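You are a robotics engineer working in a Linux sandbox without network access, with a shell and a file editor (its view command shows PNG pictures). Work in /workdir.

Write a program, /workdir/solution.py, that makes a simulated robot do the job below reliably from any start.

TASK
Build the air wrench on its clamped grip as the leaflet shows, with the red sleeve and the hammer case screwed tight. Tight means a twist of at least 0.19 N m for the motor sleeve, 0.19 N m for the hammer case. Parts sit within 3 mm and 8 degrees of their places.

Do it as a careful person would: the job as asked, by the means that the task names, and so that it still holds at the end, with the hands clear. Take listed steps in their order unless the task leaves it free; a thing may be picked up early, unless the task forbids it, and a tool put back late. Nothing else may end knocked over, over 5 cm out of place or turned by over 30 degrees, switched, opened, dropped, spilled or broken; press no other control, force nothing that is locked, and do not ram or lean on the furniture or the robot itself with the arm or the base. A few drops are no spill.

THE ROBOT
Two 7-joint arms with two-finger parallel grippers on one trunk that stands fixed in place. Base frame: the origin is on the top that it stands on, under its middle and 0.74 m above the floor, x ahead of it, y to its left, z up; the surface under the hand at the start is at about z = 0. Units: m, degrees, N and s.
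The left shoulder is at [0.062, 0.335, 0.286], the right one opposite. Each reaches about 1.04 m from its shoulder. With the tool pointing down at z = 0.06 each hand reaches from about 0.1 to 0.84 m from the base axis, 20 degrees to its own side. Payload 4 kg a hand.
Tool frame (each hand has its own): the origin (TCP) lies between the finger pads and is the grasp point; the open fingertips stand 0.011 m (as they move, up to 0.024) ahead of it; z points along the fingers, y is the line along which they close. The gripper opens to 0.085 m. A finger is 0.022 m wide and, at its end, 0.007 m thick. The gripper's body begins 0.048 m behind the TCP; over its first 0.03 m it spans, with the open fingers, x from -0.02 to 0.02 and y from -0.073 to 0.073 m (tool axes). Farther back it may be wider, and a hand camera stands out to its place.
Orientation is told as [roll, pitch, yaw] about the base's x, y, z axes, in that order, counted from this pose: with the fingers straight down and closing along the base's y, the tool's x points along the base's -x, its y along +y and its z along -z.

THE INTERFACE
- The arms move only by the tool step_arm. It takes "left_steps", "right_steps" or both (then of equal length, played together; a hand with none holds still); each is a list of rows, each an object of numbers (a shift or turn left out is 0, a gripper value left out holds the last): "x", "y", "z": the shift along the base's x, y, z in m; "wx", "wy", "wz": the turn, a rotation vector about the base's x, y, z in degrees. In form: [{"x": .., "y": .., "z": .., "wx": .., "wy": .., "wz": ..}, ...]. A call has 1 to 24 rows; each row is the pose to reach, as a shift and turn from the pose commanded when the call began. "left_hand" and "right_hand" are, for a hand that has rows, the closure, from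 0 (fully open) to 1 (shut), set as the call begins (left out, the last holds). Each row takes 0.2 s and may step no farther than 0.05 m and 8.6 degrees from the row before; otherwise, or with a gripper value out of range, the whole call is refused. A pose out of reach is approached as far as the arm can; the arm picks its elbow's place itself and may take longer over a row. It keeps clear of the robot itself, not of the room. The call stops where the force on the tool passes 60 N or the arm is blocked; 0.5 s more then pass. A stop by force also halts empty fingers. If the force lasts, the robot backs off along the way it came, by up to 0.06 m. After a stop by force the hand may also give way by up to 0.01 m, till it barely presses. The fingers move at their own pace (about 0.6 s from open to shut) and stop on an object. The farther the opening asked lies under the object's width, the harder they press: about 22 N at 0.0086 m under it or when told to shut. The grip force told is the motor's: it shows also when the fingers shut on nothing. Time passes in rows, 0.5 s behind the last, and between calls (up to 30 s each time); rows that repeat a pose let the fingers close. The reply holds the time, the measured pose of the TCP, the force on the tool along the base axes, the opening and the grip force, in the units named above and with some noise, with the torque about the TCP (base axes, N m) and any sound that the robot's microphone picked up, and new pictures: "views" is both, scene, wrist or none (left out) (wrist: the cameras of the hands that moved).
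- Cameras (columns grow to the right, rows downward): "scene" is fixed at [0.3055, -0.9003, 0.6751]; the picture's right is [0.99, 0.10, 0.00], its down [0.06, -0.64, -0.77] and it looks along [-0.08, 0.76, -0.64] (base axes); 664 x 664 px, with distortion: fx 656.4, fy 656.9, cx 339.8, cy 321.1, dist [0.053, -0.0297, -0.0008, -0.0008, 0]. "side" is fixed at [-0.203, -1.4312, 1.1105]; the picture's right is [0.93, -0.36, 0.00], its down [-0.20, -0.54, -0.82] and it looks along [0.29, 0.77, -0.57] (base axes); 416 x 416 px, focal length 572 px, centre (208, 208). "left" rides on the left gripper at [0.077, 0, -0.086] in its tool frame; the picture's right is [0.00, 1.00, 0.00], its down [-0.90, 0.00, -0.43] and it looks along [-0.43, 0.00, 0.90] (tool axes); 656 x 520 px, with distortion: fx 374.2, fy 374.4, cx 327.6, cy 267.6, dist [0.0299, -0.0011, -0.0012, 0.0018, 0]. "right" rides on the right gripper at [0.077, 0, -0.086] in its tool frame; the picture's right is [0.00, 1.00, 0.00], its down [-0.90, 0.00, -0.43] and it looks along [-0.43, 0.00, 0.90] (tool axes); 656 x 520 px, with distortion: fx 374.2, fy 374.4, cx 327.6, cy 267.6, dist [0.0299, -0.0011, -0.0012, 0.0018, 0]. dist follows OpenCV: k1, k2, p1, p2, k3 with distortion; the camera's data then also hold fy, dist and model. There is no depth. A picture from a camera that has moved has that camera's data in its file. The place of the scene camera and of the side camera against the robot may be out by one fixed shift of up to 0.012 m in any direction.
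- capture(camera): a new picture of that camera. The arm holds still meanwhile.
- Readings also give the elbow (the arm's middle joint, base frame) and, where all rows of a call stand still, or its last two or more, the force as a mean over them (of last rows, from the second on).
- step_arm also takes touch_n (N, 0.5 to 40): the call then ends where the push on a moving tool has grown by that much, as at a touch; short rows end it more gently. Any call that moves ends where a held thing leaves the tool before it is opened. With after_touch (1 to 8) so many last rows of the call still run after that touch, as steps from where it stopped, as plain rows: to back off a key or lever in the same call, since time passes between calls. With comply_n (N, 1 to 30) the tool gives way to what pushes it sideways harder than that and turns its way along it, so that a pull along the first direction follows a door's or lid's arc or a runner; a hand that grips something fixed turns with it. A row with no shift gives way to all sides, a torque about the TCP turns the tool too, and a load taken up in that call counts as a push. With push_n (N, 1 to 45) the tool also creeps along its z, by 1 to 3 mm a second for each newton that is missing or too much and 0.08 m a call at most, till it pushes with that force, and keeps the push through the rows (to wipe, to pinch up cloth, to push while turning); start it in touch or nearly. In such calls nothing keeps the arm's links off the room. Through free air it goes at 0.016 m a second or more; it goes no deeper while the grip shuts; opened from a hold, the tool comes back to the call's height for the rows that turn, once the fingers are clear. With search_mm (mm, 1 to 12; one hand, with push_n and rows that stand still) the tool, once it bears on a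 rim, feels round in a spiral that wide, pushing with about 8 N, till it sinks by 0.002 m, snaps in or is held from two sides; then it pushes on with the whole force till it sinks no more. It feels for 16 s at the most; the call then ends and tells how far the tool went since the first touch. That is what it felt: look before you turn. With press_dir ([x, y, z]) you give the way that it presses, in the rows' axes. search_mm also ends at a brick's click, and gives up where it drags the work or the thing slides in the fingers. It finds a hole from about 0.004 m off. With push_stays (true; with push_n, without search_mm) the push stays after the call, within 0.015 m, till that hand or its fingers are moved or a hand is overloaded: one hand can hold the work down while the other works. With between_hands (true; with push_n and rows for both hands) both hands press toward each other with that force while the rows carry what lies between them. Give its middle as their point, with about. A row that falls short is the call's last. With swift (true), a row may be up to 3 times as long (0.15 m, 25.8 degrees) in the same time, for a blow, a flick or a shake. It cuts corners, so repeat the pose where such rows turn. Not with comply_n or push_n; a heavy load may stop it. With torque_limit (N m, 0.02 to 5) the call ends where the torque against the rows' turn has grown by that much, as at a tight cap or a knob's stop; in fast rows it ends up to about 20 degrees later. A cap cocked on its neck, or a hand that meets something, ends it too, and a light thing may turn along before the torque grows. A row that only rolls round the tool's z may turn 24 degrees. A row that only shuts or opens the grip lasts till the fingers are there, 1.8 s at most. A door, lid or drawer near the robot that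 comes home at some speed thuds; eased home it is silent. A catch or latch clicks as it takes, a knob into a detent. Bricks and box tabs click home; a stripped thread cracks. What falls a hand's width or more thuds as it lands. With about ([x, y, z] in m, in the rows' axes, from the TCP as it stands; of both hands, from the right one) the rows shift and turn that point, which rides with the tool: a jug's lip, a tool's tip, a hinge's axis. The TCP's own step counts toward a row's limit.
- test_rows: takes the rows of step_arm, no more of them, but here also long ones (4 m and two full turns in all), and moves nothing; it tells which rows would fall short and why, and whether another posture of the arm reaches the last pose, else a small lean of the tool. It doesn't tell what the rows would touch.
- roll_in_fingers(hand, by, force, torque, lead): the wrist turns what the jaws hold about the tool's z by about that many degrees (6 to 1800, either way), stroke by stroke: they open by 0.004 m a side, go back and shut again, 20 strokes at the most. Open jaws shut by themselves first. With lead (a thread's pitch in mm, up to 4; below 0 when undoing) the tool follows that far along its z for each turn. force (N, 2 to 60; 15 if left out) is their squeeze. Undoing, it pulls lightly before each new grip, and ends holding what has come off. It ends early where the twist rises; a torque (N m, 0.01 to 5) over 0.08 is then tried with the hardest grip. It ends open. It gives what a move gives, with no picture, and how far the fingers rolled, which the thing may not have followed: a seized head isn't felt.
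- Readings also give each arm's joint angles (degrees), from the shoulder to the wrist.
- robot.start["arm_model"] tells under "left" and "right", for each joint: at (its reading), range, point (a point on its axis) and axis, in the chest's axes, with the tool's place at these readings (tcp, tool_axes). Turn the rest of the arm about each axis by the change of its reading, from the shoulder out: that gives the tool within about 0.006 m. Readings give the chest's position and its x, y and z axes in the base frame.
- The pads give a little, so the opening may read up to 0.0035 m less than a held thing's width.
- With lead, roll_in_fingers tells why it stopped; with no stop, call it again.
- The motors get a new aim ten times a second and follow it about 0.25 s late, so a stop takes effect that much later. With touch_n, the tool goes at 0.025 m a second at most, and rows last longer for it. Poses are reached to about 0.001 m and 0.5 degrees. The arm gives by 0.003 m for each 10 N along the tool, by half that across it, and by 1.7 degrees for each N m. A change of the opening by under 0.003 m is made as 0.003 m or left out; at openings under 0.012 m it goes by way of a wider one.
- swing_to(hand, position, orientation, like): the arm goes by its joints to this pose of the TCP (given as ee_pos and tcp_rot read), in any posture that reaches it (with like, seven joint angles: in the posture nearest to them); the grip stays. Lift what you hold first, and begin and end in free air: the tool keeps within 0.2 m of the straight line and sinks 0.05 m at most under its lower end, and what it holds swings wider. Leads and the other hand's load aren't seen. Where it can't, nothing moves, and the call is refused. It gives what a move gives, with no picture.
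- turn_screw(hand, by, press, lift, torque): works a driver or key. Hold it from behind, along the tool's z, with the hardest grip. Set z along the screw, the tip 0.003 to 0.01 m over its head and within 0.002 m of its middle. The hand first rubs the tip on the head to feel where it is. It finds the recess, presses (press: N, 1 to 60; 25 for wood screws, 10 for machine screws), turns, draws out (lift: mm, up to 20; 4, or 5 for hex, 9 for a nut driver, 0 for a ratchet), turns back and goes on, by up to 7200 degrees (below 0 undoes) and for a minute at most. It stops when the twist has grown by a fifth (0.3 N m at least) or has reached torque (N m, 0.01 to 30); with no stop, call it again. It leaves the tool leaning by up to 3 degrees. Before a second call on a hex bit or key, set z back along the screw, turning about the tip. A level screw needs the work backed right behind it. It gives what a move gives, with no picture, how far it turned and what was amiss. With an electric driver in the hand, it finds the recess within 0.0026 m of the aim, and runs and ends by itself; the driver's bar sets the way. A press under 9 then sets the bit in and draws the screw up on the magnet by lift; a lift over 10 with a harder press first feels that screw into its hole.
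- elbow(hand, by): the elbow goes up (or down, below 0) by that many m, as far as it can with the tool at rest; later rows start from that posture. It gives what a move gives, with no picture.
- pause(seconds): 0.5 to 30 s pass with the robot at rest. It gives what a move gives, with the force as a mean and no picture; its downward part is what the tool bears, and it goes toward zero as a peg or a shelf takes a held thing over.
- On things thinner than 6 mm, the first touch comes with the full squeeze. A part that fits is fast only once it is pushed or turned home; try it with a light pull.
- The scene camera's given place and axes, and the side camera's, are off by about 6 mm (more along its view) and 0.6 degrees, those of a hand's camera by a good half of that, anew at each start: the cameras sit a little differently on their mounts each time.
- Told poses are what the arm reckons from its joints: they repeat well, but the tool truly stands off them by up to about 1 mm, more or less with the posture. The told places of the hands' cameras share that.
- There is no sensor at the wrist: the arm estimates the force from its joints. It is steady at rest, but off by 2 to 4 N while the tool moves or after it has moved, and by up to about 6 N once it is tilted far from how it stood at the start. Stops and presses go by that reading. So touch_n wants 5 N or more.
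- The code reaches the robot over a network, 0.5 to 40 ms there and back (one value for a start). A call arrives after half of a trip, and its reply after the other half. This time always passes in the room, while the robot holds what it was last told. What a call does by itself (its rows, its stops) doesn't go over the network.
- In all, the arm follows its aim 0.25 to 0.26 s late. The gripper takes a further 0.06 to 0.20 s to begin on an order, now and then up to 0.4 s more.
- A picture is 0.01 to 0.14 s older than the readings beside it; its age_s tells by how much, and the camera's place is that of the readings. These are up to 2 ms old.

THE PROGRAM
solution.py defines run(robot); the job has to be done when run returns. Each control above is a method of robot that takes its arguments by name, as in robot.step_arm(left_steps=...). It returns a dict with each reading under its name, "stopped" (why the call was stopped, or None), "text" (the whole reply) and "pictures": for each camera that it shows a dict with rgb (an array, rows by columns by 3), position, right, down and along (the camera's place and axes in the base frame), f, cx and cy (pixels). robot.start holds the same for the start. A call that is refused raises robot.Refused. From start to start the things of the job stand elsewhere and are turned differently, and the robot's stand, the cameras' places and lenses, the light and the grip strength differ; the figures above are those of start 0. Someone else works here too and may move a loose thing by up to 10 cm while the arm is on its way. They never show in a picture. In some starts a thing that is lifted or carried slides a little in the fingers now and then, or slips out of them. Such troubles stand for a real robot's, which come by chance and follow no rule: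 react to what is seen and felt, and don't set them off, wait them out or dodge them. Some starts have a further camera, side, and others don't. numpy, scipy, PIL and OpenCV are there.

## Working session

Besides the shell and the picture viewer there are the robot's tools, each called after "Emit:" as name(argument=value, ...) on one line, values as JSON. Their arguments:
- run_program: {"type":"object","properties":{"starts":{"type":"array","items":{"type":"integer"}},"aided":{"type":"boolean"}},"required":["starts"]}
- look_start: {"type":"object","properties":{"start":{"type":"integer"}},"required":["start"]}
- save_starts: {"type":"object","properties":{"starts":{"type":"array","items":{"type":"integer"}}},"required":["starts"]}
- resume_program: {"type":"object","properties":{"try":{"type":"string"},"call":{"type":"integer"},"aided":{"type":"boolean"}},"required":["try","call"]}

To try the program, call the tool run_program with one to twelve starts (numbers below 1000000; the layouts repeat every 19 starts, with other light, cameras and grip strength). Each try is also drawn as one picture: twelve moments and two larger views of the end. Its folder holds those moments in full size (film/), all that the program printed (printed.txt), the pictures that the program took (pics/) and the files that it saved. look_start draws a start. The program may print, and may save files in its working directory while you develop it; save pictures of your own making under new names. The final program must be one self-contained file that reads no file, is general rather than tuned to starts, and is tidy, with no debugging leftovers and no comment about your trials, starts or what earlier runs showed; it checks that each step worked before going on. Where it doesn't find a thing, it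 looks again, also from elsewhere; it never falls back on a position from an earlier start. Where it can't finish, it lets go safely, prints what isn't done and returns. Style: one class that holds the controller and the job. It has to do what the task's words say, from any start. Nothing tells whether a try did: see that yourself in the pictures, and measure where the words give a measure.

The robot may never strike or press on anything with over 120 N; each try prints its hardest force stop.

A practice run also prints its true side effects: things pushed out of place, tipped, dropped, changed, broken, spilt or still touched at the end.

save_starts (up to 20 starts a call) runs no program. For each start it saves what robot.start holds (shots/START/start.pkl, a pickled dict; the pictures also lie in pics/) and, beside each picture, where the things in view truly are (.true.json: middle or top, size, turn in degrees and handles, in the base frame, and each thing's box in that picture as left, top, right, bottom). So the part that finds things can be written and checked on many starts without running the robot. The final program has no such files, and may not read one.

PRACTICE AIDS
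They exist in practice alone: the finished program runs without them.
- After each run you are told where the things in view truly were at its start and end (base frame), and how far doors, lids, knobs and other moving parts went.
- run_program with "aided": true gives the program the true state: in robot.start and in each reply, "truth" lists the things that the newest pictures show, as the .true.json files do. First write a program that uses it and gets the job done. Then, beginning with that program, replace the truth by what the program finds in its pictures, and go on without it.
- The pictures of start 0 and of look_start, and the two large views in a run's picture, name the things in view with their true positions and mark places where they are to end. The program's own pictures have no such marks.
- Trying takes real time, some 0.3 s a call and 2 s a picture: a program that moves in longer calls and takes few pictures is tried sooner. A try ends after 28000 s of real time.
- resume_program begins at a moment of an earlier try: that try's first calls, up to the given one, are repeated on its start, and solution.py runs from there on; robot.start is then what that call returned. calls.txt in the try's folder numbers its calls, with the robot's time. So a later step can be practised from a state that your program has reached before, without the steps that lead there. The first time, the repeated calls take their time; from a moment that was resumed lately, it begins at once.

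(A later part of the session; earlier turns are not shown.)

```bash
cd /workdir && cat src/20_class.py src/30_vision.py
```

```text
class Builder:
    """The controller and the job."""

    def __init__(self, robot):
        self.robot, self.state = robot, robot.start
        self.arm = {hand: self.read_arm(hand) for hand in HANDS}
        self.aim = {hand: self.pose(hand) for hand in HANDS}
        self.mount = {hand: inv(self.pose(hand)) @ self.told_camera(robot.start["pictures"][hand])
                      for hand in HANDS}
        self.bench = -0.0006
        self.room = np.zeros(MAP_SHAPE, np.float32)
        self.wood = np.zeros(MAP_SHAPE, np.uint8)
        self.grip = {}
        self.parts = []
        self.steps = leaflet()
        self.held = None
        self.parked = set()

    def log(self, *words):  #D
        def show(w):  #D
            if isinstance(w, np.ndarray): return "[" + " ".join("%.1f" % x for x in w.ravel()) + "]"  #D
            return "%.2f" % w if isinstance(w, float) else str(w)  #D
        with open("log.txt", "a") as f: print("%.0f" % self.state["time"], *map(show, words), file=f)  #D
  #D
    # ------------------------------------------------------------ the arms

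    def pose(self, hand):
        R = Rotation.from_euler("xyz", self.state[hand + "_tcp_rot"], degrees=True).as_matrix()
        return frame(self.state[hand + "_ee_pos"], R @ DOWN)

    def width(self, hand):
        return self.state[hand + "_gripper_width"]

    def joints(self, hand):
        return np.array([self.state[hand + "_joint angles"]])

    def read_arm(self, hand):
        model = self.state["arm_model"][hand]
        arm = record(at=np.array(model["at"]), range=np.array(model["range"]), axes=unit(np.array(model["axis"])),
                     points=np.vstack([model["point"], model["tcp"]]) + self.state["chest position"],
                     tool=np.array(model["tool_axes"]).T)
        points, axes, tool = (value[0] for value in self.chain(arm, np.zeros((1, 7))))
        arm.signs, arm.upright = np.round(axes.sum(1)), tool[:3, :3]
        arm.shoulder, arm.lengths = np.r_[points[0, :2], points[1, 2]], np.diff(points[1::2, 2])
        return arm

    @staticmethod
    def chain(arm, joints):
        """The joints' places and axes and the tool's pose, for rows of joint angles."""
        R, points, axes = np.tile(np.eye(3), (len(joints), 1, 1)), [np.tile(arm.points[0], (len(joints), 1))], []
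        for j, axis in enumerate(arm.axes):
            axes.append(R @ axis)
            R = R @ turn(axis, joints[:, j] - arm.at[j])
            points.append(points[-1] + R @ (arm.points[j + 1] - arm.points[j]))
        return np.stack(points, 1), np.stack(axes, 1), frame(points[-1], R @ arm.tool)

    def postures(self, hand, tools):
        """Joint angles with the elbow up for these tool poses, and the degrees left to the nearest limit."""
        arm = self.arm[hand]
        upper, fore, wrist = arm.lengths
        reach = tools[:, :3, 3] - wrist * tools[:, :3, 2] - arm.shoulder
        length = norm(reach, axis=1)
        bend = np.arccos(np.clip((length ** 2 - upper ** 2 - fore ** 2) / (2 * upper * fore), -1, 1))
        lean = np.arccos(reach[:, 2] / length) - np.arctan2(fore * np.sin(bend), upper + fore * np.cos(bend))
        heading, lean, bend = np.degrees([np.arctan2(reach[:, 1], reach[:, 0]), lean, bend])
        M = np.swapaxes(turn(Z, heading) @ turn(Y, lean + bend), 1, 2) @ tools[:, :3, :3] @ arm.upright.T
        hand_joints = np.degrees(np.c_[np.arctan2(M[:, 1, 2], M[:, 0, 2]), np.arccos(np.clip(M[:, 2, 2], -1, 1)),
                                       np.arctan2(M[:, 2, 1], -M[:, 2, 0])])
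        flipped = abs(hand_joints[:, 0]) > 110
        hand_joints[flipped] = hand_joints[flipped] * [1, -1, 1] + [180, 0, 180]
        joints = wrap(np.c_[heading, lean, 0 * lean, bend, hand_joints] * arm.signs)
        spare = np.minimum(joints - arm.range[:, 0], arm.range[:, 1] - joints) * [1, 1, 1, 2, 1, 1, 0.6]
        return joints, np.minimum(spare.min(1), bend - 20)

    def links(self, hand, joints):
        """Points along the arm from above the shoulder to the palm, for rows of joint angles."""
        points = self.chain(self.arm[hand], joints)[0]
        return np.stack([points[:, j] + share * (points[:, j + 2] - points[:, j])
                         for j, shares in ((1, (0.4, 0.55, 0.7, 0.85)), (3, (0, 0.2, 0.4, 0.6, 0.8)),
                                           (5, (0, 0.2, 0.4, 0.6, 0.8))) for share in shares], 1)

    # --------------------------------------------------------------- moving

    @staticmethod
    def between(A, B, stride):
        shift, twist = B[:3, 3] - A[:3, 3], rotvec(B[:3, :3] @ A[:3, :3].T)
        count = max(1, math.ceil(norm(shift) / stride), math.ceil(norm(twist) / 8))
        return [twisted(A, np.r_[shift, twist] * (k + 1) / count) for k in range(count)]

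    def rows(self, hand, poses):
        A = self.aim[hand]
        return [dict(zip(("x", "y", "z", "wx", "wy", "wz"),
                         map(float, np.r_[T[:3, 3] - A[:3, 3], rotvec(T[:3, :3] @ A[:3, :3].T)]))) for T in poses]

    def move(self, hand, goal, stride=0.04, opening=None, rest=0, **options):
        """Goes straight to a pose, by so much a row; tells why it stopped short, if it did."""
        poses = self.between(self.aim[hand], goal, stride) + [goal] * rest
        if opening is not None:
            options[hand + "_hand"] = float(np.clip(1 - opening / 0.085, 0, 1))
        self.parked.discard(hand)
        for first in range(0, len(poses), 24):
            start, part = self.aim[hand], poses[first:first + 24]
            self.state = self.robot.step_arm(**{hand + "_steps": self.rows(hand, part)}, **options)
            self.aim[hand], here = part[-1], self.pose(hand)
            stopped = self.state["stopped"]
            if stopped and "on the row's line" in self.state["text"]:
                way = part[-1][:3, 3] - start[:3, 3]
                share = (here[:3, 3] - start[:3, 3]) @ way / (way @ way + 1e-12)
                self.aim[hand] = shifted(part[-1], (np.clip(share, 0, 1) - 1) * way)
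                return stopped
            if stopped or norm(here[:3, 3] - part[-1][:3, 3]) > 0.008:
                self.log("STOP", hand, stopped, (here[:3, 3] - part[-1][:3, 3]) / MM, self.state["text"][-260:])  #D
                self.aim[hand] = here
                return stopped or "out of reach"
        return None

    def nudge(self, hand, by, **options):
        return self.move(hand, shifted(self.aim[hand], by), **options)

    def trim(self, hand, goal, within, tries=3):
        """Corrects the aim till the tool reads this near to the goal across the vertical."""
        for _ in range(tries):
            miss = (goal[:3, 3] - self.pose(hand)[:3, 3]) * [1, 1, 0]
            self.log("    trim", miss[:2] / MM, rotvec(goal[:3, :3] @ self.pose(hand)[:3, :3].T))  #D
            if norm(miss) < within:
                break
            self.nudge(hand, miss)

    def swing(self, hand, goal):
        orientation = Rotation.from_matrix(goal[:3, :3] @ DOWN).as_euler("xyz", degrees=True)
        before, t0 = self.joints(hand), self.state["time"]  #D
        try:
            self.state = self.robot.swing_to(
                hand=hand, position=goal[:3, 3].tolist(), orientation=orientation.tolist(),
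                like=self.postures(hand, goal[None])[0][0].tolist())
        except self.robot.Refused as why:
            self.log("REFUSED", why)  #D
            return False
        self.log("    swing", hand, abs(self.joints(hand) - before).max(), self.state["time"] - t0, self.joints(hand), self.state["stopped"])  #D
        self.parked.discard(hand)
        arrived = norm(self.pose(hand)[:3, 3] - goal[:3, 3]) < 0.005
        self.aim[hand] = goal if arrived else self.pose(hand)
        return arrived

    def carried_points(self, hand):
        points = [finger_skin(self.width(hand), self.width(hand))[::3], HAND_SKIN]
        if self.held and self.held.hand == hand:
            points.append(apply(self.held.T, self.held.sort.skin[::9]))
        return np.vstack(points)

    def travel(self, hand, goal, opening=None):
        self.park(other_than(hand))
        self.cross(hand, goal, opening)

    def cross(self, hand, goal, opening=None):
        """Goes up, across and down to a pose, high enough to clear all that is known."""
        here = self.aim[hand]
        heights, points = grown(self.heights(), 0.02), self.carried_points(hand)
        for level in (0.16, 0.2, 0.24, 0.28, 0.32, 0.36):
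            ends = np.array([shifted(T, Z * max(0, level - T[2, 3])) for T in (here, goal)])
            joints = self.postures(hand, ends)[0]
            path = self.chain(self.arm[hand], np.linspace(*joints, 30))[2]
            swept = apply(path, points)
            known = heights[cells_of(swept)]
            gap = np.where(known < 0.31, swept[..., 2] - known, 1).min(1)
            if gap[2:-2].min() > min(0.05, gap[0], gap[-1]) - 0.005 and gap.min() > 0.025:
                break
        if ends[0][2, 3] > here[2, 3] + 0.002:
            self.move(hand, ends[0])
        if not self.swing(hand, ends[1]):
            raise RuntimeError(f"the {hand} arm finds no way")
        if (ends[1][2, 3] > goal[2, 3] + 0.001 or opening) and self.move(hand, goal, 0.025, opening):
            raise RuntimeError(f"the {hand} arm is held up")

    @staticmethod
    def station(x, y, z=0.4, pitch=0, yaw=180):
        """The tool's pose that puts its camera at this place."""
        return frame([x, y, z], turn(Z, yaw - 180) @ turn(Y, pitch) @ turn(Z, 180) @ DOWN) @ frame([-0.077, 0, 0.086])

    def rest_pose(self, hand):
        if hand == "right":
            return self.station(0.4, -0.52)
        wall = grown(self.room, 0.17) > 0.95
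        places = [y for y in (0.5, 0.44, 0.38, 0.32) if self.grip and not wall[cells_of(np.array([0.3, y]))]]
        return self.station(0.4, max(places, default=0.26))

    def park(self, hand):
        if hand not in self.parked:
            self.cross(hand, self.rest_pose(hand))
            self.parked.add(hand)

    def look(self, hand):
        reply = self.robot.capture(camera=hand)
        self.state = {**self.state, **reply}
        idle = other_than(hand)
        arm = self.links(idle, self.joints(idle))[0]
        view = self.make_view(reply["pictures"][hand], hand, self.pose(hand), self.width(hand),
                              np.vstack([STAND, np.c_[arm, np.full(len(arm), 0.06)]]))
        self.save(view)  #D
        return view

    def save(self, view):  #D
        import pickle  #D
        self.shots = getattr(self, "shots", 0) + 1  #D
        self.log("    look", self.shots)  #D
        keep = {k: getattr(view, k) for k in ("hand", "tool", "width", "focal", "centre", "dist")}  #D
        with open("views.pkl", "ab") as f:  #D
            pickle.dump(dict(keep, n=self.shots, mount=dict(self.mount), grip=dict(self.grip), bench=self.bench,  #D
                             held=self.held and (self.held.sort.name, self.held.T),  #D
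                             parts=[(p.sort.name, p.way.way, p.T) for p in self.parts],  #D
                             stack=[(s.sort.name, s.placed) for s in self.steps if s.placed is not None],  #D
                             jpg=cv2.imencode(".jpg", view.soft, [1, 97, cv2.IMWRITE_JPEG_SAMPLING_FACTOR, cv2.IMWRITE_JPEG_SAMPLING_FACTOR_444])[1]), f)  #D
  #D
    # -------------------------------------------------------------- pictures

    def make_view(self, picture, hand, tool, width, balls=()):
        """A picture with its lens, the hand's pose, and a mask of what the robot doesn't cover."""
        view = record(hand=hand, tool=tool, width=width, edges=None, labels=None,
                      soft=cv2.GaussianBlur(np.ascontiguousarray(picture["rgb"]), (0, 0), 0.6),
                      focal=np.array([picture["f"], picture.get("fy", picture["f"])]),
                      centre=np.array([picture["cx"], picture["cy"]]),
                      dist=np.array(picture.get("dist", np.zeros(5))))
        view.free = np.ones(view.soft.shape[:2], np.uint8)
        for hull in finger_hulls(width):
            self.blank(view, view.free, apply(tool, hull))
        view.free = cv2.erode(view.free, np.ones((7, 7), np.uint8), borderValue=0)
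        view.clear = view.free.copy()
        around = unit(np.array([[x, y, z] for x in (-1, 0, 1) for y in (-1, 0, 1) for z in (-1, 0, 1)]))
        camera = self.camera(view)
        for ball in balls:
            if (ball[:3] - camera[:3, 3]) @ camera[:3, 2] > 2 * ball[3]:
                self.blank(view, view.clear, ball[:3] + 1.1 * ball[3] * around)
        return view

    def blank(self, view, mask, points):
        outline = self.project(view, points).clip(-3000, 3000).astype(np.int32)
        cv2.fillConvexPoly(mask, cv2.convexHull(outline), 0)

    @staticmethod
    def told_camera(picture):
        u, _, vt = np.linalg.svd(np.c_[picture["right"], picture["down"], picture["along"]])
        return frame(picture["position"], u @ vt)

    def camera(self, view):
        return view.tool @ self.mount[view.hand]

    def project(self, view, points):
        seen = apply(inv(self.camera(view)), points)
        depth = np.maximum(seen[..., 2], 1e-3)
        x, y = seen[..., 0] / depth, seen[..., 1] / depth
        k1, k2, p1, p2, k3 = view.dist
        r = np.minimum(x * x + y * y, 3)
        gain = 1 + r * (k1 + r * (k2 + r * k3))
        return np.stack([x * gain + 2 * p1 * x * y + p2 * (r + 2 * x * x),
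                         y * gain + p1 * (r + 2 * y * y) + 2 * p2 * x * y], -1) * view.focal + view.centre

    def outline(self, view, body, T, screens=(), on_hand=False):
        """The edges of a body that a view shows: points, pixels and normals in the picture."""
        eye = self.camera(view)[:3, 3]
        local_eye = apply(inv(T), eye)
        samples = np.vstack([body.edges] + [flanks(side, local_eye) for side in body.sides])
        samples = samples[~hidden(body.tubes, samples[:, :3], local_eye)]
        points = apply(T, samples[:, :3])
        uv = self.project(view, points)
        tangent = self.project(view, points + 1e-4 * samples[:, 3:] @ T[:3, :3].T) - uv
        keep = norm(tangent, axis=1) > 0.25 * np.median(norm(tangent, axis=1)) if len(uv) else []
        if len(uv) and not on_hand:
            keep &= sample(view.clear, uv[None], cv2.INTER_NEAREST)[0] > 0
        for other, place in screens:
            keep &= ~hidden(other.tubes, apply(inv(place), points), apply(inv(place), eye))
        return points[keep], uv[keep], unit(tangent[keep])[:, ::-1] * [1, -1]

    @staticmethod
    def find_edges(view, uv, normal, reach):
        """Offset (pixels) along each normal to the nearest clear edge, and how clear it is."""
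        steps = np.arange(-reach - 1, reach + 1.01, 0.5)
        across = uv[:, None] + steps[None, :, None] * normal[:, None]
        aside = (normal[:, ::-1] * [1, -1])[:, None]
        profile = sum(sample(view.soft, across + k * aside).astype(np.float32) for k in (-1, 0, 1)) / 3
        slope = norm(profile[:, 2:] - profile[:, :-2], axis=2)
        contrast = slope / (profile[:, 1:-1].mean(2) + 25)
        steps = steps[1:-1]
        peak = (slope[:, 1:-1] >= slope[:, 2:]) & (slope[:, 1:-1] > slope[:, :-2])
        merit = peak * np.sqrt(contrast[:, 1:-1]) * np.exp(-(steps[1:-1] / reach) ** 2)
        row, best = np.arange(len(uv)), merit.argmax(1) + 1
        a, b, c = (slope[row, best + k] for k in (-1, 0, 1))
        found = merit.max(1) > 0
        offset = steps[best] + 0.25 * (a - c) / np.minimum(a - 2 * b + c, -1e-6)
        return offset * found, np.clip(contrast[row, best] / 0.1 - 0.15, 0, 1) * found

    @staticmethod
    def edge_maps(view):
        """Edge strength in eight directions, less the local clutter."""
        if view.edges is None:
            dx, dy = (cv2.Sobel(view.soft, cv2.CV_32F, *order, scale=0.125) for order in ((1, 0), (0, 1)))
            level = view.soft.mean(2, dtype=np.float32) + 25
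            maps = []
            for a in np.arange(8) * np.pi / 8:
                c, s = math.cos(a), math.sin(a)
                net = (norm(dx * c + dy * s, axis=2) - 0.8 * norm(dy * c - dx * s, axis=2)) / level
                strength = cv2.GaussianBlur(np.sqrt(np.clip(net / 0.16 - 0.08, 0, 1)), (0, 0), 0.7)
                maps.append(((strength - 0.7 * cv2.blur(strength, (13, 13))) * 127).astype(np.int8))
            view.edges = np.array(maps)
        return view.edges

    def edge_votes(self, view, uv, normal):
        """Summed edge strength for an outline at many trial places (uv: trials x points x 2)."""
        maps = self.edge_maps(view)
        way = np.round(np.arctan2(normal[:, 1], normal[:, 0]) / np.pi * 8).astype(int) % 8
        column = np.round(uv[..., 0]).astype(int).clip(0, maps.shape[2] - 1)
        row = np.round(uv[..., 1]).astype(int).clip(0, maps.shape[1] - 1)
        return maps[way, row, column].sum(-1) / 127

    def best_shift(self, view, body, T, span):
        """The shift in the picture (pixels) that lays a body's outline or light face best."""
        steps = np.arange(-span, span + 1)
        shifts = np.stack(np.meshgrid(steps, steps), -1).reshape(-1, 1, 2)
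        if hasattr(body, "light"):
            level = np.log(view.soft.mean(2, dtype=np.float32) + 5)
            light, dark = (sample(level, self.project(view, apply(T, spots)) + shifts)
                           for spots in (body.light, body.dark))
            votes = light.mean(1) - dark.mean(1) - light.std(1)
        else:
            _, uv, normal = self.outline(view, body, T)
            votes = self.edge_votes(view, uv + shifts, normal)
        return shifts[votes.argmax(), 0]

    def edge_rows(self, view, body, T, reach, screens=(), span=0, on_hand=False):
        """Linearised edge offsets by a twist of the body (base axes) and of the camera's mount."""
        points, uv, normal = self.outline(view, body, T, screens, on_hand)
        if len(uv) < 4:
            return np.zeros((0, 6)), np.zeros((0, 6)), np.zeros(0), np.zeros(0)
        shift = self.best_shift(view, body, T, span) if span else np.zeros(2)
        offset, weight = self.find_edges(view, uv + shift, normal, reach)
        camera = self.camera(view)
        seen = apply(inv(camera), points)
        gain = normal * view.focal / seen[:, 2:]
        gain = np.c_[gain, -(gain * seen[:, :2]).sum(1) / seen[:, 2]]
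        world = gain @ camera[:3, :3].T
        by_body = np.c_[world, np.cross(points - T[:3, 3], world) * np.pi / 180]
        by_mount = -np.c_[gain, np.cross(seen, gain) * np.pi / 180]
        return by_body, by_mount, offset + normal @ shift, weight

    def fit_mount(self, hand, views, grip):
        """Fits the camera's mount to its own finger pads and to the grip seen at several rolls."""
        spread = np.r_[0.01, 0.01, 0.003, 0.2, 0.2, 5, [0.004] * 3, [0.5] * 3, [0.0001] * 3 * len(views)]
        state = np.zeros(len(spread))
        rounds = [(reach, span, 0.0) for reach, span in ((3, 50), (2, 10), (2, 4), (2, 0), (2, 0))]
        rounds += [(reach, span, 0.2) for reach, span in ((3, 22), (3, 5), (3, 0), (2, 0), (2, 0),
                                                          (1.5, 0), (1.5, 0), (1.5, 0))]
        for reach, span, trust in rounds:
            blocks = []
            for k, view in enumerate(views):
                for pad in PADS:
                    _, by_mount, offset, weight = self.edge_rows(
                        view, pad, view.tool, reach, span=0 if trust else span, on_hand=True)
                    J = np.zeros((len(offset), len(state)))
                    J[:, 6:12] = by_mount
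                    blocks.append((J, offset, weight))
                if trust:
                    own = slice(12 + 3 * k, 15 + 3 * k)
                    by_body, by_mount, offset, weight = self.edge_rows(
                        view, GRIP, shifted(grip, (state * spread)[own]), reach, span=span)
                    J = np.zeros((len(offset), len(state)))
                    J[:, :6], J[:, 6:12], J[:, own] = by_body, by_mount, by_body[:, :3]
                    blocks.append((J, offset, weight * trust))
            J, offset, weight = (np.concatenate(column) for column in zip(*blocks))
            step = robust_step(J * spread, offset, weight, state, 0.3 * reach + 0.5 * span)
            state += step
            grip = twisted(grip, (step * spread)[:6])
            self.mount[hand] = self.mount[hand] @ twisted(np.eye(4), (step * spread)[6:12])
        return grip, np.median(abs(offset[weight > 0.05]))

    def fit(self, body, T, views, spread, reaches=(3, 2, 2, 1.5, 1.5), axes=np.eye(3), screens=()):
        """Moves a body till its edges lie on those of the pictures; spread bounds the six freedoms."""
        basis = np.kron(np.eye(2), axes) * spread
        state = np.zeros(6)
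        for reach in reaches:
            rows = [self.edge_rows(view, body, T, reach, screens) for view in views]
            J, _, offset, weight = (np.concatenate(column) for column in zip(*rows))
            step = robust_step(J @ basis, offset, weight, state, 0.3 * reach)
            state += step
            T = twisted(T, basis @ step)
        match = weight * np.exp(-(offset - J @ basis @ step) ** 2)
        return T, match.sum() / (len(match) + 3)

    def align(self, body, T, views, span, step, turns=(0,), screens=(), axes=(X, Y)):
        """Tries the body on a grid of shifts and turns about its z; the best place and its score."""
        steps = np.arange(-round(span / step), round(span / step) + 1) * step
        shifts = np.stack(np.meshgrid(steps, steps), -1).reshape(-1, 2) @ np.array(axes)
        best = (-1.0, T)
        for degrees in turns:
            trial = twisted(T, np.r_[0, 0, 0, np.cross(*axes) * degrees])
            votes, count = np.zeros(len(shifts)), 10
            for view in views:
                points, uv, normal = self.outline(view, body, trial, screens)
                if len(uv):
                    middle = points.mean(0)
                    moved = self.project(view, middle + shifts) - self.project(view, middle)
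                    votes += self.edge_votes(view, uv + moved[:, None], normal)
                    count += len(uv)
            if votes.max() / count > best[0]:
                best = votes.max() / count, shifted(trial, shifts[votes.argmax()])
        return best[1], best[0]
```

```bash
cd /workdir && cat src/32_find.py src/40_plan.py
```

```text
    # ------------------------------------------------------- finding things

    @staticmethod
    def labels(view):
        """The material of each pixel, judged against the bench's own colour in this picture."""
        if view.labels is None:
            level = np.log(view.soft.astype(np.float32) + 4)
            colour = level[..., ::2] - level[..., 1:2]
            some = colour[::4, ::4][view.clear[::4, ::4] > 0]
            green = -some.sum(1)
            bench = np.median(some[green >= np.percentile(green, 75)], 0)
            for _ in range(5):
                distance = norm(some - bench, axis=1)
                bench = np.median(some[distance <= max(0.08, distance.min())], 0)
            red, blue = (colour - bench).transpose(2, 0, 1)
            view.labels = np.argmin([(red - a) ** 2 + (blue - b) ** 2 for a, b in MATERIALS.values()],
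                                    0).astype(np.uint8)
        return view.labels

    def material(self, view, names):
        return np.array([name in names for name in MATERIALS], np.uint8)[self.labels(view)]

    def from_above(self, view, images, z):
        """Pictures laid onto the map of the bench, as if all they show were at this height."""
        rows, columns = ((np.arange(n // 8) * 8 + 3.5) * CELL for n in MAP_SHAPE)
        grid = np.stack(np.broadcast_arrays(rows[:, None] + MAP_ORIGIN[0], columns + MAP_ORIGIN[1], z), -1)
        uv = cv2.resize(self.project(view, grid).clip(-2000, 2000).astype(np.float32), MAP_SHAPE[::-1])
        return [sample(image.astype(np.float32), uv) for image in images]

    def coverage(self, views, names, z):
        """On the map: the share of the views that show these materials there, and how many views."""
        shown, seen = sum(
            np.array(self.from_above(view, [self.material(view, names) & view.clear, view.clear], z))
            for view in views)
        return shown / (seen + 0.1), seen

    @staticmethod
    def stencils(sort, way):
        """For each heading: weights on the map's cells, for the part's patch and against its border."""
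        reach = math.ceil((max(sort.radius, 0.6 * sort.height * (way.way == "side")) + 0.008) / CELL)
        radius = np.hypot(*np.mgrid[-reach:reach + 1, -reach:reach + 1]) * CELL / MM
        if way.way != "side":
            inside = (radius <= way.outer) & (radius >= way.inner)
            border = (radius > way.outer + 2) & (radius < way.outer + 7) | (radius < way.inner - 3)
            yield 0, inside / inside.sum() - 0.8 * border / border.sum()
            return
        for heading in range(0, 360, 15):
            shadow = np.zeros(radius.shape, np.uint8)
            cells = np.round(apply(spin(heading) @ way.T, sort.skin * [0.85, 0.85, 1]) / CELL).astype(int)
            shadow[cells[:, 0] + reach, cells[:, 1] + reach] = 1
            border = grown(shadow, 0.008) - grown(shadow, 0.002)
            yield heading, shadow / shadow.sum() - 0.6 * border / border.sum()

    def patches(self, views, sort, way, allowed, count):
        """Poses at which a part's coloured patch stands out, the likeliest first."""
        share = self.coverage(views, way.material.split(), way.level * MM)[0].astype(np.float32)
        merit, headings = np.zeros(MAP_SHAPE, np.float32), np.zeros(MAP_SHAPE)
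        for heading, stencil in self.stencils(sort, way):
            match = cv2.filter2D(share, -1, stencil) * allowed
            headings[match > merit] = heading
            merit = np.maximum(merit, match)
        found = []
        while len(found) < count and merit.max() > 0.15:
            cell = np.unravel_index(merit.argmax(), merit.shape)
            spot = frame([*(MAP_ORIGIN + np.array(cell) * CELL), self.bench])
            found.append((spot @ spin(headings[cell]) @ way.T, float(merit[cell])))
            cv2.circle(merit, (int(cell[1]), int(cell[0])), len(stencil) // 2, 0, -1)
        return found

    def views_of(self, views, point):
        """The three nearest views that show a point."""
        showing = [view for view in views
                   if sample(view.clear, self.project(view, point)[None, None], cv2.INTER_NEAREST)[0, 0]]
        return sorted(showing, key=lambda view: norm(self.camera(view)[:3, 3] - point))[:3]

    @staticmethod
    def screens_for(sort, way, T):
        """A vane that stands in its rack shows only its upper half."""
        if sort is VANE and way.way == "up":
            return [(record(tubes=[tube(100, -10, 20)]), frame([*T[:2, 3], 0]))]
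        return []

    def settle(self, sort, way, T, views, span, turns):
        """Fits a part that rests on the bench; its pose and how well its edges are met."""
        screens = self.screens_for(sort, way, T)
        trials = [self.align(sort, T @ inv(way.T) @ spin(degrees) @ way.T, views, span,
                             max(span / 12, 0.4 * MM), screens=screens) for degrees in turns]
        spread = [0.003, 0.003, 0, 0, 0, 5 if way.way == "side" or sort.period else 0]
        T, _ = self.fit(sort, max(trials, key=lambda trial: trial[1])[0], views, spread, screens=screens)
        return T, self.align(sort, T, views, 0, 1, screens=screens)[1]

    def candidates(self, sort, ways, views, allowed, count, thorough):
        found = []
        for way in ways:
            if way.way == "side":
                turns = [degrees for degrees in range(0, 360, 4) if thorough or abs(wrap(degrees, 180)) <= 12]
            else:
                turns = np.linspace(0, sort.period, 18 if sort.period else 1, endpoint=False)
            for T, merit in self.patches(views, sort, way, allowed, count):
                showing = self.views_of(views, middle_of(sort, T))
                if showing:
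                    T, score = self.settle(sort, way, T, showing, 0.006 + 0.1 * sort.height * (way.way == "side"), turns)
                    found.append(record(sort=sort, way=way, T=T, score=score, merit=merit))
        return found

    def find_grip(self, views):
        """The grip's pose, from its blue plate and then from its edges."""
        blue = (self.coverage(views, ["blue"], 0.007)[0] > 0.5).astype(np.uint8)
        best = (None, 0.12)
        for blob in cv2.findContours(grown(blue, 0.006), cv2.RETR_EXTERNAL, cv2.CHAIN_APPROX_SIMPLE)[0]:
            box = cv2.boxPoints(cv2.minAreaRect(blob))[:, ::-1] * CELL + MAP_ORIGIN
            short, long = sorted((box[1] - box[0], box[2] - box[1]), key=norm)
            if norm(short) > 0.07 and 0.13 < norm(long) < 0.3:
                for end in (0, 180):
                    T = frame([*box.mean(0), 0.001]) @ spin(bearing_of(long) + end) @ frame([-0.052, 0, 0])
                    trial = self.align(GRIP, T, self.views_of(views, T[:3, 3]), 0.02, 0.001, range(-6, 7))
                    best = max(best, trial, key=lambda pair: pair[1])
        return best[0]

    def map_room(self, views, grip):
        """Heights of all that isn't a part of the job: racks, walls, and bulky or unseen things."""
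        share, seen = self.coverage(views, ["bench"], 0.005)
        taken = share * seen < 0.5
        taken[grown(relief(apply(grip, GRIP_SKIN)) > 0, 0.008) > 0] = False
        for part in self.parts:
            taken[grown(relief(apply(part.T, part.sort.skin)) > 0, 0.012 + 0.3 * part.way.level * MM) > 0] = False
        wood = opened(self.coverage(views, ["wood"], 0.02)[0] > 0.5, 0.002)
        self.wood = opened(1 - opened(1 - wood, 0.014), 0.012)
        large = grown(opened(taken, 0.05), 0.03) & taken
        bulky = large | grown(opened(self.wood, 0.036), 0.004)
        wall = opened(self.coverage(views, ["wall"], 0.0)[0] > 0.5, 0.012) & bulky
        slope = 1.8 * CELL * cv2.distanceTransform(large, cv2.DIST_L2, 3)
        self.room = np.max([0.012 * (opened(taken, 0.002) & grown(self.wood, 0.02)), 0.021 * self.wood,
                            bulky * np.minimum(0.08 + slope, 0.3), wall]
                           + [around(ball, ball[3]) * (ball[2] + ball[3]) for ball in STAND], 0).astype(np.float32)

    def find_parts(self, views, grip, wanted, area=1, ways=None):
        """Adds the best candidates for the wanted sorts to the parts; the sorts still missing."""
        missing = list(wanted)
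        self.found = []
        area = area * around(grip[:3, 3], 0.62) * (grown(self.room, 0.012) < 0.05)
        for thorough in (False, True):
            for sort in KINDS:
                if sort not in missing:
                    continue
                taken = np.vstack([apply(grip, GRIP_SKIN)] + [apply(p.T, p.sort.skin) for p in self.parts])
                allowed = area * (1 if sort is VANE else 1 - self.wood) * (relief(taken) == 0)
                found = self.candidates(sort, sort.rests[:ways or sort.usual], views, allowed,
                                        missing.count(sort) + (1 if sort.radius > 0.015 else 4) + 3 * thorough,
                                        thorough)
                self.found += found
                for part in sorted(found, key=lambda part: -part.score - 0.3 * part.merit):
                    likely = part.score > (0.19 if thorough else 0.26) and part.merit > 0.3
                    if likely and sort in missing and not any(overlap(part, p) for p in self.parts):
                        self.parts.append(part)
                        missing.remove(sort)
        return missing

    # ------------------------------------------------------------- planning

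    def stack(self, hand):
        """The grip and what is built on it, as this hand sees their places."""
        grip = self.grip[hand]
        return [(GRIP, grip)] + [(s.sort, grip @ s.placed) for s in self.steps if s.placed is not None]

    def heights(self, without=(), built=True):
        points = [np.zeros((1, 3))] + [apply(p.T, p.sort.skin) for p in self.parts if p not in without]
        if self.grip and built:
            points += [apply(T, GRIP_SKIN if body is GRIP else body.skin) for body, T in self.stack("left")]
        return np.maximum(self.room, relief(np.vstack(points)))

    def obstacles(self, without=(), built=True):
        """The heights with growing margins around them, and the resting arms."""
        heights = self.heights(without, built)
        maps = {margin: grown(heights, margin * MM) for margin in (0, 2, 5, 10, 18)}
        coarse = cv2.dilate(maps[18], np.ones((41, 41), np.uint8))
        idle = {hand: self.links(hand, self.postures(hand, self.rest_pose(hand)[None])[0])[0] for hand in HANDS}
        return record(maps=maps, coarse=coarse, idle=idle)

    def awkwardness(self, hand, tools, fingers, obstacles, rise=0.12):
        """How little room each pose leaves, coming from straight above; infinite where it can't be done."""
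        tilt = np.degrees(np.arccos(np.clip(-tools[:, 2, 2], -1, 1)))
        cost = np.where((tilt < 57) & (abs(tools[:, 2, 1]) < 0.1), tilt / 15 - 0.8 * tools[:, 2, 0], np.inf)
        for height in (rise, 0):
            live = np.isfinite(cost)
            if not live.any():
                return cost
            joints, spare = self.postures(hand, shifted(tools[live], Z * height))
            links = self.links(hand, joints)
            apart = norm(links[:, :, None] - obstacles.idle[other_than(hand)], axis=3).min((1, 2))
            low = (links[:, :10, 2] - 0.05 < obstacles.coarse[cells_of(links[:, :10])]).any(1)
            cost[live] += np.where((spare < 4) | (apart < 0.16) | low, np.inf,
                                   np.maximum(0, 25 - spare) / 25 + abs(joints[:, 6]) / 600)
        for points, penalties in ((fingers, {2: np.inf, 5: 1.5, 10: 0.4}), (HAND_SKIN, {10: np.inf, 18: 0.7})):
            live = np.flatnonzero(np.isfinite(cost))
            placed = apply(tools[live], points)
            cells = cells_of(placed)
            for margin, penalty in penalties.items():
                under = obstacles.maps[margin][cells]
                floor = np.where((under > 0) | (points is HAND_SKIN), under + 0.6 * margin * MM, -1)
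                cost[live[(placed[..., 2] < floor).any(1)]] += penalty
        return cost

    def tools_for(self, sort, T, R, aside):
        """Tool poses, turned by R in the part's frame, that take it with the fingertips clear of the bench."""
        tip = fingertip(sort.width)
        tools = T @ frame([aside, 0, sort.level], R)
        corner = np.clip(tools[:, 2, 0] / 0.7, -1, 1) * 0.006
        tools = tools @ frame(np.c_[corner, 0 * corner, 0 * corner + sort.depth - tip])
        lowest = tools[:, 2, 3] + tip * tools[:, 2, 2] - 0.011 * abs(tools[:, 2, 0])
        return shifted(tools, np.outer(np.maximum(0, self.bench + 0.0015 - lowest), Z))

    def picks(self, part, obstacles, pitches, aside=0):
        """The ways to take a part, the easiest first. Pitch is the angle of the tool to its axis."""
        sort, found = part.sort, []
        poses = [part.T] + [part.T @ spin(180)] * bool(aside)
        if sort.reversible and part.way.way == "side":
            poses.append(part.T @ frame([0, 0, sort.height], turn(Y, 180)))
        angles = np.array([(azimuth, side * pitch) for azimuth in range(0, 360, 180 if sort is VANE else 10)
                           for pitch in pitches for side in ((1, -1) if pitch else (1,))])
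        R = turn(Z, angles[:, 0]) @ turn(Y, angles[:, 1]) @ DOWN
        for T in poses:
            tools = self.tools_for(sort, T, R, aside)
            for hand in HANDS:
                openings = np.clip(sort.width + np.array([0.013, 0.006]), 0.013, 0.085)
                costs = np.array([self.awkwardness(hand, tools, finger_skin(opening, sort.width), obstacles)
                                  for opening in openings]) + [[0], [0.8]]
                found += [record(hand=hand, held=inv(tools[k]) @ T, offset=inv(part.T) @ tools[k], angles=angles[k],
                                 opening=openings[costs[:, k].argmin()], cost=costs[:, k].min(), target=None)
                          for k in np.flatnonzero(np.isfinite(costs.min(0)))]
        return sorted(found, key=lambda pick: pick.cost)

    def best_seat(self, hand, step, held, obstacles):
        """Of the turns in which a held part may go in, the easiest: its cost and the seat in the grip's frame."""
        sort = step.sort
        seats = step.seat @ spin(np.arange(0, 360, 360 if step.aside else sort.period or 10))
        local = shifted(seats, Z * (step.free - step.seat[2, 3])) @ inv(held)
        cost = self.awkwardness(hand, self.grip[hand] @ local, finger_skin(sort.width + 0.008, sort.width), obstacles)
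        across = np.degrees(np.arccos(np.clip(abs(local[:, 0, 1]), 0, 1)))
        cost += np.where(across > step.across + 3, np.inf, across / 30 * (step.across < 90))
        return cost.min(), seats[cost.argmin()]

    def direct_pick(self, part, step, scene):
        """The easiest pick from which the part can go straight in, if there is one."""
        seats, best = {}, record(cost=np.inf)
        for pick in self.picks(part, scene.bench, step.pitches, step.aside):
            if pick.cost < best.cost:
                key = pick.hand, pick.angles[0] % (360 if step.aside else step.sort.period or 10), pick.angles[1]
                if key not in seats:
                    seats[key] = self.best_seat(pick.hand, step, pick.held, scene.grip)[0]
                pick.cost += seats[key]
                best = min(best, pick, key=lambda option: option.cost)
        return best if np.isfinite(best.cost) else None

    def free_places(self, hand, sort, held, way, obstacles):
        """Poses in which a held part can be set down on the open bench, the easiest first."""
        room = cv2.distanceTransform((obstacles.maps[0] == 0).astype(np.uint8), cv2.DIST_L2, 3) * CELL
        spots = np.mgrid[0.12:0.56:0.02, -0.46:0.47:0.02].reshape(2, -1).T
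        reach = norm(spots - self.arm[hand].shoulder[:2], axis=1)
        merit = (np.minimum(room[cells_of(spots)] - sort.radius, 0.085) * 30 - 6 * np.maximum(abs(reach - 0.42), 0.08)
                 - 2 * norm(spots - self.grip[hand][:2, 3], axis=1))
        merit[room[cells_of(spots)] < max(sort.radius, 0.6 * sort.height) + 0.012] = -np.inf
        poses, merits = [], []
        rolls = spin(np.arange(0, 360, 10 if way.way == "side" else 360))
        rolled = way.T @ rolls
        rolled = rolled[abs((rolled @ inv(held))[:, 2, 1]) < 0.08]
        while len(merits) < 8 and np.isfinite(merit.max()) and len(rolled):
            spot = spots[merit.argmax()]
            poses.append(np.vstack([frame([*spot, self.bench]) @ spin(yaw) @ rolled for yaw in range(0, 360, 20)]))
            merits.append(np.full(len(poses[-1]), merit.max()))
            merit[norm(spots - spot, axis=1) < 0.07] = -np.inf
        if not poses:
            return []
        poses = np.vstack(poses)
        fingers = finger_skin(min(0.085, sort.width + 0.012), sort.width)
        cost = self.awkwardness(hand, poses @ inv(held), fingers, obstacles) - np.concatenate(merits)
        return [poses[k] for k in np.argsort(cost) if np.isfinite(cost[k])]

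    def plan(self, part, step, scene, regrasps):
        """A pick after which the part goes in with so many stops on the bench; its target is the first stop."""
        if not regrasps:
            return self.direct_pick(part, step, scene)
        sort = part.sort
        ways = {way.way: way for way in sort.rests}
        way = ways.get("up" if regrasps == 1 else "side", sort.rests[0])
        pitches = {"up": (0, 15, 30, 45), "side": (40, 45, 50, 60, 75, 90, 105), "down": (130, 135)}[part.way.way]
        if way.way == "up":
            pitches = [pitch for pitch in pitches if pitch <= 50]
        tried = set()
        for pick in self.picks(part, scene.bench, pitches) if pitches else []:
            if len(tried) < 5 and (pick.hand, pick.angles[1]) not in tried:
                tried.add((pick.hand, pick.angles[1]))
                for T in self.free_places(pick.hand, sort, pick.held, way, scene.bench)[:48:4]:
                    pick.target = record(sort=sort, way=way, T=T)
                    if step is None or self.plan(pick.target, step, scene, regrasps - 1):
                        return pick
        return None

    def best_plan(self, part, step, without=()):
        scene = record(bench=self.obstacles([part, *without]), grip=self.obstacles([part, *without], built=False))
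        return next(filter(None, (self.plan(part, step, scene, regrasps) for regrasps in range(3))), None)
```

```bash
cd /workdir && cat src/50_job.py; cat dev/build.py dev/rv.py dev/plantest.py dev/lg.sh; ls dev my runs start0 start0/*
```

```text
    # ---------------------------------------------------------- the survey

    def survey(self):
        """Pictures of the whole bench, by one hand after the other."""
        views = []
        for hand in sorted(HANDS, key=lambda hand: abs(self.aim[hand][1, 3])):
            self.park(hand)
        for hand, (outer, inner) in (("left", (0.26, 0.03)), ("right", (-0.42, -0.2))):
            for x, y, pitch in ((0.49, outer, -17), (0.49, inner, -17), (0.33, inner, 0), (0.33, outer, 0)):
                self.travel(hand, self.station(x, y, pitch=pitch))
                views.append(self.look(hand))
        return views

    def calibrate(self, hand, grip):
        """Looks at the grip from three rolls of the hand, to fit both its place and the camera's mount."""
        outward = bearing_of(grip[:3, 3] - self.arm[hand].shoulder) + 180
        views = []
        for roll in (-110, 0, 110):
            goal = frame(grip[:3, 3] + [0, 0, 0.135], turn(Z, outward + roll) @ DOWN)
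            if views:
                self.swing(hand, goal)
            else:
                self.travel(hand, goal)
            views.append(self.look(hand))
        self.grip[hand], residual = self.fit_mount(hand, views, grip)
        self.log("calibrated", hand, self.grip[hand][:3, 3] / MM, rotvec(self.grip[hand][:3, :3]), residual)  #D
        if residual > 1.0:
            raise RuntimeError(f"the {hand} camera can't make out the grip")
        self.grip[hand] = frame(self.grip[hand][:3, 3]) @ spin(bearing_of(self.grip[hand][:3, 0]))

    def wanted(self):
        """The sorts that are still to be built in and whose place isn't known."""
        sorts = [step.sort for step in self.steps if step.placed is None]
        for part in self.parts + [self.held] * bool(self.held):
            if part.sort in sorts:
                sorts.remove(part.sort)
        return sorts

    def take_stock(self, views):
        self.parts = []
        self.map_room(views, self.grip["left"])
        self.find_parts(views, self.grip["left"], self.wanted())
        self.map_room(views, self.grip["left"])
        self.log("stock", [sort.name for sort in self.wanted()])  #D

    def get_ready(self):
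        views = self.survey()
        grip = self.find_grip(views)
        if grip is None:
            raise RuntimeError("the grip is not to be seen")
        self.grip = {hand: grip for hand in HANDS}
        self.take_stock(views)
        for hand in ("right", "left"):
            self.calibrate(hand, grip)
        self.take_stock(views)

    # -------------------------------------------------------------- picking

    def refresh(self, hand, part):
        """Looks at a part again; whether it still is where it was. If it was moved, it is sought nearby."""
        view = self.look(hand)
        turns = (0, -5, 5) if part.sort.period or part.way.way == "side" else (0,)
        T, score = self.settle(part.sort, part.way, part.T, [view], 0.004, turns)
        self.log("  seen", part.sort.name, score, (T[:3, 3] - part.T[:3, 3]) / MM, rotvec(T[:3, :3] @ part.T[:3, :3].T))  #D
        if score > 0.2:
            part.T = T
            return True
        self.parts.remove(part)
        self.find_parts([view], self.grip[hand], [part.sort], around(part.T[:3, 3], 0.16))
        self.log("  MOVED", [(p.sort.name, p.score, p.T[:3, 3].round(3).tolist()) for p in self.parts[-1:]])  #D
        return False

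    def take(self, part, pick):
        """Closes in on a part, grips and lifts it; whether it is in the hand."""
        hand, sort = pick.hand, part.sort
        tool = part.T @ pick.offset
        self.travel(hand, shifted(tool, Z * 0.11), max(pick.opening, 0.05))
        if not self.refresh(hand, part):
            return False
        tips = apply(tool, finger_skin(pick.opening, sort.width))[:, 2].min()
        above = apply(part.T, sort.skin)[:, 2].max() - tips + 0.004
        self.move(hand, shifted(part.T @ pick.offset, Z * (above + 0.02)), 0.025, pick.opening)
        if not self.refresh(hand, part):
            return False
        tool = part.T @ pick.offset
        self.move(hand, shifted(tool, Z * above), 0.01)
        self.trim(hand, tool, 0.0006)
        if self.nudge(hand, -Z * above, stride=0.005, touch_n=10):
            self.log("  BUMP", self.state["text"][-200:])  #D
            self.nudge(hand, Z * 0.06)
            return False
        self.log("  at", (self.pose(hand)[:3, 3] - tool[:3, 3]) / MM)  #D
        self.nudge(hand, 0, opening=0)
        slack = inv(self.pose(hand)) @ tool
        T = frame(slack[:3, 3] * [1, 0, 1], turn(Y, rotvec(slack[:3, :3])[1])) @ pick.held
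        self.log("  shut", self.width(hand) / MM, slack[:3, 3] / MM, np.array(self.state[hand + "_ft_force"]))  #D
        self.parts.remove(part)
        self.held = record(hand=hand, sort=sort, T=T)
        self.nudge(hand, Z * 0.03, stride=0.01)
        return self.holding()

    def holding(self):
        """Whether the fingers still are as wide as the part; if not, it is given up as lost."""
        hand, sort = self.held.hand, self.held.sort
        if -min(0.005, 0.75 * sort.width) < self.width(hand) - sort.width < 0.002:
            return True
        self.log("  LOST", sort.name, self.width(hand) / MM)  #D
        self.held = None
        return False

    def let_go(self):
        hand, width = self.held.hand, self.held.sort.width
        self.nudge(hand, 0, opening=max(0.013, width + 0.008))
        self.held = None

    def look_at_held(self):
        """Measures how the part sits in the fingers; the view."""
        hand, sort = self.held.hand, self.held.sort
        view = self.look(hand)
        T = view.tool @ self.held.T
        before = self.align(sort, T, [view], 0, 1)[1]  #D
        T, match = self.fit(sort, T, [view], [0.0004, 0.0002, 0.0004, 0.1, 0.7, 1 if sort.period else 0],
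                            axes=view.tool[:3, :3])
        T = inv(view.tool) @ T
        self.log("  held", before, match, (T[:3, 3] - self.held.T[:3, 3]) / MM, rotvec(T[:3, :3] @ self.held.T[:3, :3].T), self.width(hand) / MM)  #D
        return view

    def set_down(self, target):
        hand = self.held.hand
        tool = target.T @ inv(self.held.T)
        self.travel(hand, shifted(tool, Z * 0.04))
        if not self.holding():
            return
        self.look_at_held()
        self.move(hand, shifted(tool, Z * 0.006), 0.01)
        stopped = self.nudge(hand, -Z * 0.009, stride=0.0015, touch_n=7)
        self.log("  down", stopped, (self.pose(hand)[:3, 3] - tool[:3, 3]) / MM, np.array(self.state[hand + "_ft_force"]))  #D
        self.let_go()
        self.nudge(hand, Z * 0.06, stride=0.015)
        self.parts.append(target)

    def fetch(self, step):
        """Gets a part for this step into a hand, in a way in which it can go in."""
        for _ in range(10):
            if not any(part.sort is step.sort for part in self.parts):
                self.take_stock(self.survey())
            options = [(part, self.best_plan(part, step)) for part in self.parts if part.sort is step.sort]
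            options = [(part, pick) for part, pick in options if pick]
            if not options:
                raise RuntimeError(f"the {step.sort.name} can't be found or reached")
            part, pick = min(options, key=lambda option: (bool(option[1].target), option[1].cost))
            self.log("PICK", part.sort.name, part.way.way, part.T[:3, 3] / MM, pick.hand, pick.angles, pick.cost, pick.opening / MM, pick.target and pick.target.T[:3, 3] / MM)  #D
            if self.take(part, pick):
                if not pick.target:
                    return
                self.set_down(pick.target)
        raise RuntimeError(f"the {step.sort.name} can't be picked up")

    # ------------------------------------------------------------- building

    def sight(self, hand, view, host):
        """Measures where the part that the next one goes into stands; the shift from where it was taken to be."""
        body, T = (host.sort, self.grip[hand] @ host.placed) if host else (GRIP, self.grip[hand])
        screens = [pair for pair in self.stack(hand) if not np.allclose(pair[1], T)]
        if self.held:
            screens.append((self.held.sort, view.tool @ self.held.T))
        found, match = self.fit(body, T, [view], [0.001, 0.001, 0, 0, 0, 2 if host and body.period else 0],
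                                screens=screens)
        self.log("  sight", match, (found[:3, 3] - T[:3, 3]) / MM, rotvec(found[:3, :3] @ T[:3, :3].T))  #D
        return found @ inv(T) if match > 0.25 else np.eye(4)

    def insert(self, step):
        hand, sort = self.held.hand, step.sort
        seat = self.grip[hand] @ self.best_seat(hand, step, self.held.T, self.obstacles(built=False))[1]

        def tool_at(level):
            return shifted(seat, Z * (level - step.seat[2, 3])) @ inv(self.held.T)

        def level():
            return (inv(self.grip[hand]) @ self.pose(hand) @ self.held.T)[2, 3]

        self.travel(hand, tool_at(step.entry + 0.03))
        if not self.holding():
            return False
        shift = self.sight(hand, self.look_at_held(), step.host)
        seat = shift @ seat if sort in (VANE, PIN) else shifted(seat, apply(shift, seat[:3, 3]) - seat[:3, 3])
        self.move(hand, tool_at(step.entry + 0.004), 0.008)
        self.trim(hand, tool_at(step.entry), 0.0003)
        self.look(hand)  #D
        depth = level() - step.free + (0.004 if step.free == step.seat[2, 3] else 0)
        stopped = self.nudge(hand, -Z * depth, stride=0.003, touch_n=8)
        self.log("  in", bool(stopped), level() / MM, "want", step.free / MM, (self.pose(hand)[:2, 3] - tool_at(0)[:2, 3]) / MM, np.array(self.state[hand + "_ft_force"]))  #D
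        self.look(hand)  #D
        if level() > step.free + 0.003 and not step.lead:
            stopped = self.nudge(hand, 0, rest=2, push_n=10, search_mm=2, press_dir=[0, 0, -1])
            self.log("  search", level() / MM, (self.pose(hand)[:2, 3] - tool_at(0)[:2, 3]) / MM, self.state["text"][-300:])  #D
            self.look(hand)  #D
            if level() > step.free + 0.003:
                raise RuntimeError("stuck")
        if step.lead:
            for _ in range(3):
                self.state = self.robot.roll_in_fingers(hand=hand, by=1800, force=15, torque=0.3, lead=step.lead)
                self.aim[hand] = self.pose(hand)
                self.log("  screw", level() / MM, self.state["stopped"], self.state["text"][-400:])  #D
                if self.state["stopped"]:
                    break
        self.let_go()
        self.nudge(hand, Z * 0.06, stride=0.015)
        step.placed = inv(self.grip[hand]) @ seat
        self.nudge(hand, Z * 0.03, opening=0.085)
        self.sight(hand, self.look(hand), step)
        return True

    def build(self):
        self.get_ready()
        for step in self.steps:
            for _ in range(4):
                self.fetch(step)
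                if self.insert(step):
                    break
        for hand in HANDS:
            self.park(hand)


def run(robot):
    builder = Builder(robot)
    try:
        builder.build()
    except RuntimeError as why:
        builder.log("FAILED", why)  #D
        print("Not done:", why)
import glob,re,sys
def text(): return ''.join(open(f).read() for f in sorted(glob.glob('/workdir/src/*.py')))
t=text()
open('/workdir/dev/sol.py','w').write(t)
if 'final' in sys.argv:
    t=''.join(l for l in t.splitlines(True) if not l.rstrip().endswith('#D'))
    open('/workdir/solution.py','w').write(t)
elif 'run' in sys.argv:
    open('/workdir/solution.py','w').write(t)
from dimfit import *
KN={k.name:k for k in KINDS}
def load(run,st,ns=None):
    out={}
    with open(f'/workdir/runs/{run:03d}_start{st}/views.pkl','rb') as f:
        while True:
            try: d=pickle.load(f)
            except Exception: break
            if ns is None or d['n'] in ns: out[d['n']]=d
    return out
def view(d):
    b=mk(); b.mount=d['mount']; b.grip=d['grip']; b.bench=d['bench']; rgb=cv2.imdecode(d['jpg'],1)
    v=b.make_view(dict(rgb=rgb,f=d['focal'][0],fy=d['focal'][1],cx=d['centre'][0],cy=d['centre'][1],dist=d['dist']),d['hand'],d['tool'],d['width'],STAND); v.soft=rgb
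    return b,v
def part(d,name,near=None):
    c=[p for p in d['parts'] if p[0]==name]; return min(c,key=lambda p:norm(p[2][:3,3]-d['tool'][:3,3]))
if __name__=='__main__':
    run,st=int(sys.argv[1]),int(sys.argv[2]); ns=list(map(int,sys.argv[3:])); D=load(run,st,ns)
    grid([view(D[n])[1].soft for n in ns],n=3 if len(ns)!=4 else 2,s=1 if len(ns)<5 else .8)
from dettest import *
class FakeRobot:
    def __init__(s,st): s.start=pickle.load(open(f'../shots/{st}/start.pkl','rb'))
def setup(st):
    V,truth=start_views(st,('survey',)); b=Builder(FakeRobot(st)); b.mount={h:N0.copy() for h in HANDS}; b.log=lambda *a:None
    g=b.find_grip(V); b.grip={h:g for h in HANDS}; b.take_stock(V); return b
if __name__=='__main__':
  for st in map(int,sys.argv[1:]):
    b=setup(st); o=''; t0=time.time()
    for s in b.steps:
        opts=[(p,b.best_plan(p,s)) for p in b.parts if p.sort is s.sort]; ok=[x for x in opts if x[1]]
        if not ok: o+=' | %s NONE %s'%(s.sort.name[:4],opts[0][0].T[:2,3]); p=opts[0][0]
        else:
            p,k=min(ok,key=lambda x:(bool(x[1].target),x[1].cost)); o+=' | %s %s%d %.1f%s'%(s.sort.name[:4],k.hand[0],k.angles[1],k.cost,'>'+k.target.way.way if k.target else '')
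        b.parts.remove(p); s.placed=s.seat
    print(st,'%.0fs'%(time.time()-t0),o)
#!/bin/bash
# usage: lg.sh run start [from] [to]
grep -E "^[0-9]+ " /workdir/runs/$1_start$2/log.txt | awk -v a=${3:-0} -v b=${4:-99999} '$1>=a && $1<=b' | grep -v -E "^\S+     (swing|trim${5:+|$5})" | sed -E 's/the force on the tool changed by as much as was asked.*got/TOUCH/; s/stopped in row [0-9]+ \([a-z]+ hand\): //; s/; the commanded pose is now the measured one//; s/ 0\.0\]/]/g; s/\[-?0\.0 -?0\.0\]//g' | cut -c1-200
dev:
__pycache__
build.py
cal12.pkl
cal8.pkl
calall.py
calfix.py
calfix2.py
calfix3.py
calfix4.py
calfix5.py
calfix6.py
calfix7.py
calpad.py
cam.py
core0.py
dettest.py
dimfit.py
eng.py
kin.py
lg.sh
mont.py
mounts.pkl
obs.pkl
partdims.py
partdims2.py
plantest.py
rb.py
rect.py
rv.py
show.py
sol.py
survey0.py
t.py
t.txt
t0.txt
t2.py
top.py

my:
a.png
b.png
leaf.png
leafz.png
scenes0.png
scenes1.png
scenes2.png

runs:
002_start0
003_start0
004_start0
005_start0
005_start1
005_start2
005_start3
006_start0
007_start0
007_start12
008_start0
009_start0
009_start1
009_start10
009_start11
009_start2
009_start3
009_start4
009_start5
009_start6
009_start7
009_start8
009_start9
010_start0
010_start1
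010_start8

start0:
pics

start0/pics:
000_left.json
000_left.png
000_right.json
000_right.png
000_scene.json
000_scene.png
000_side.json
000_side.png
```

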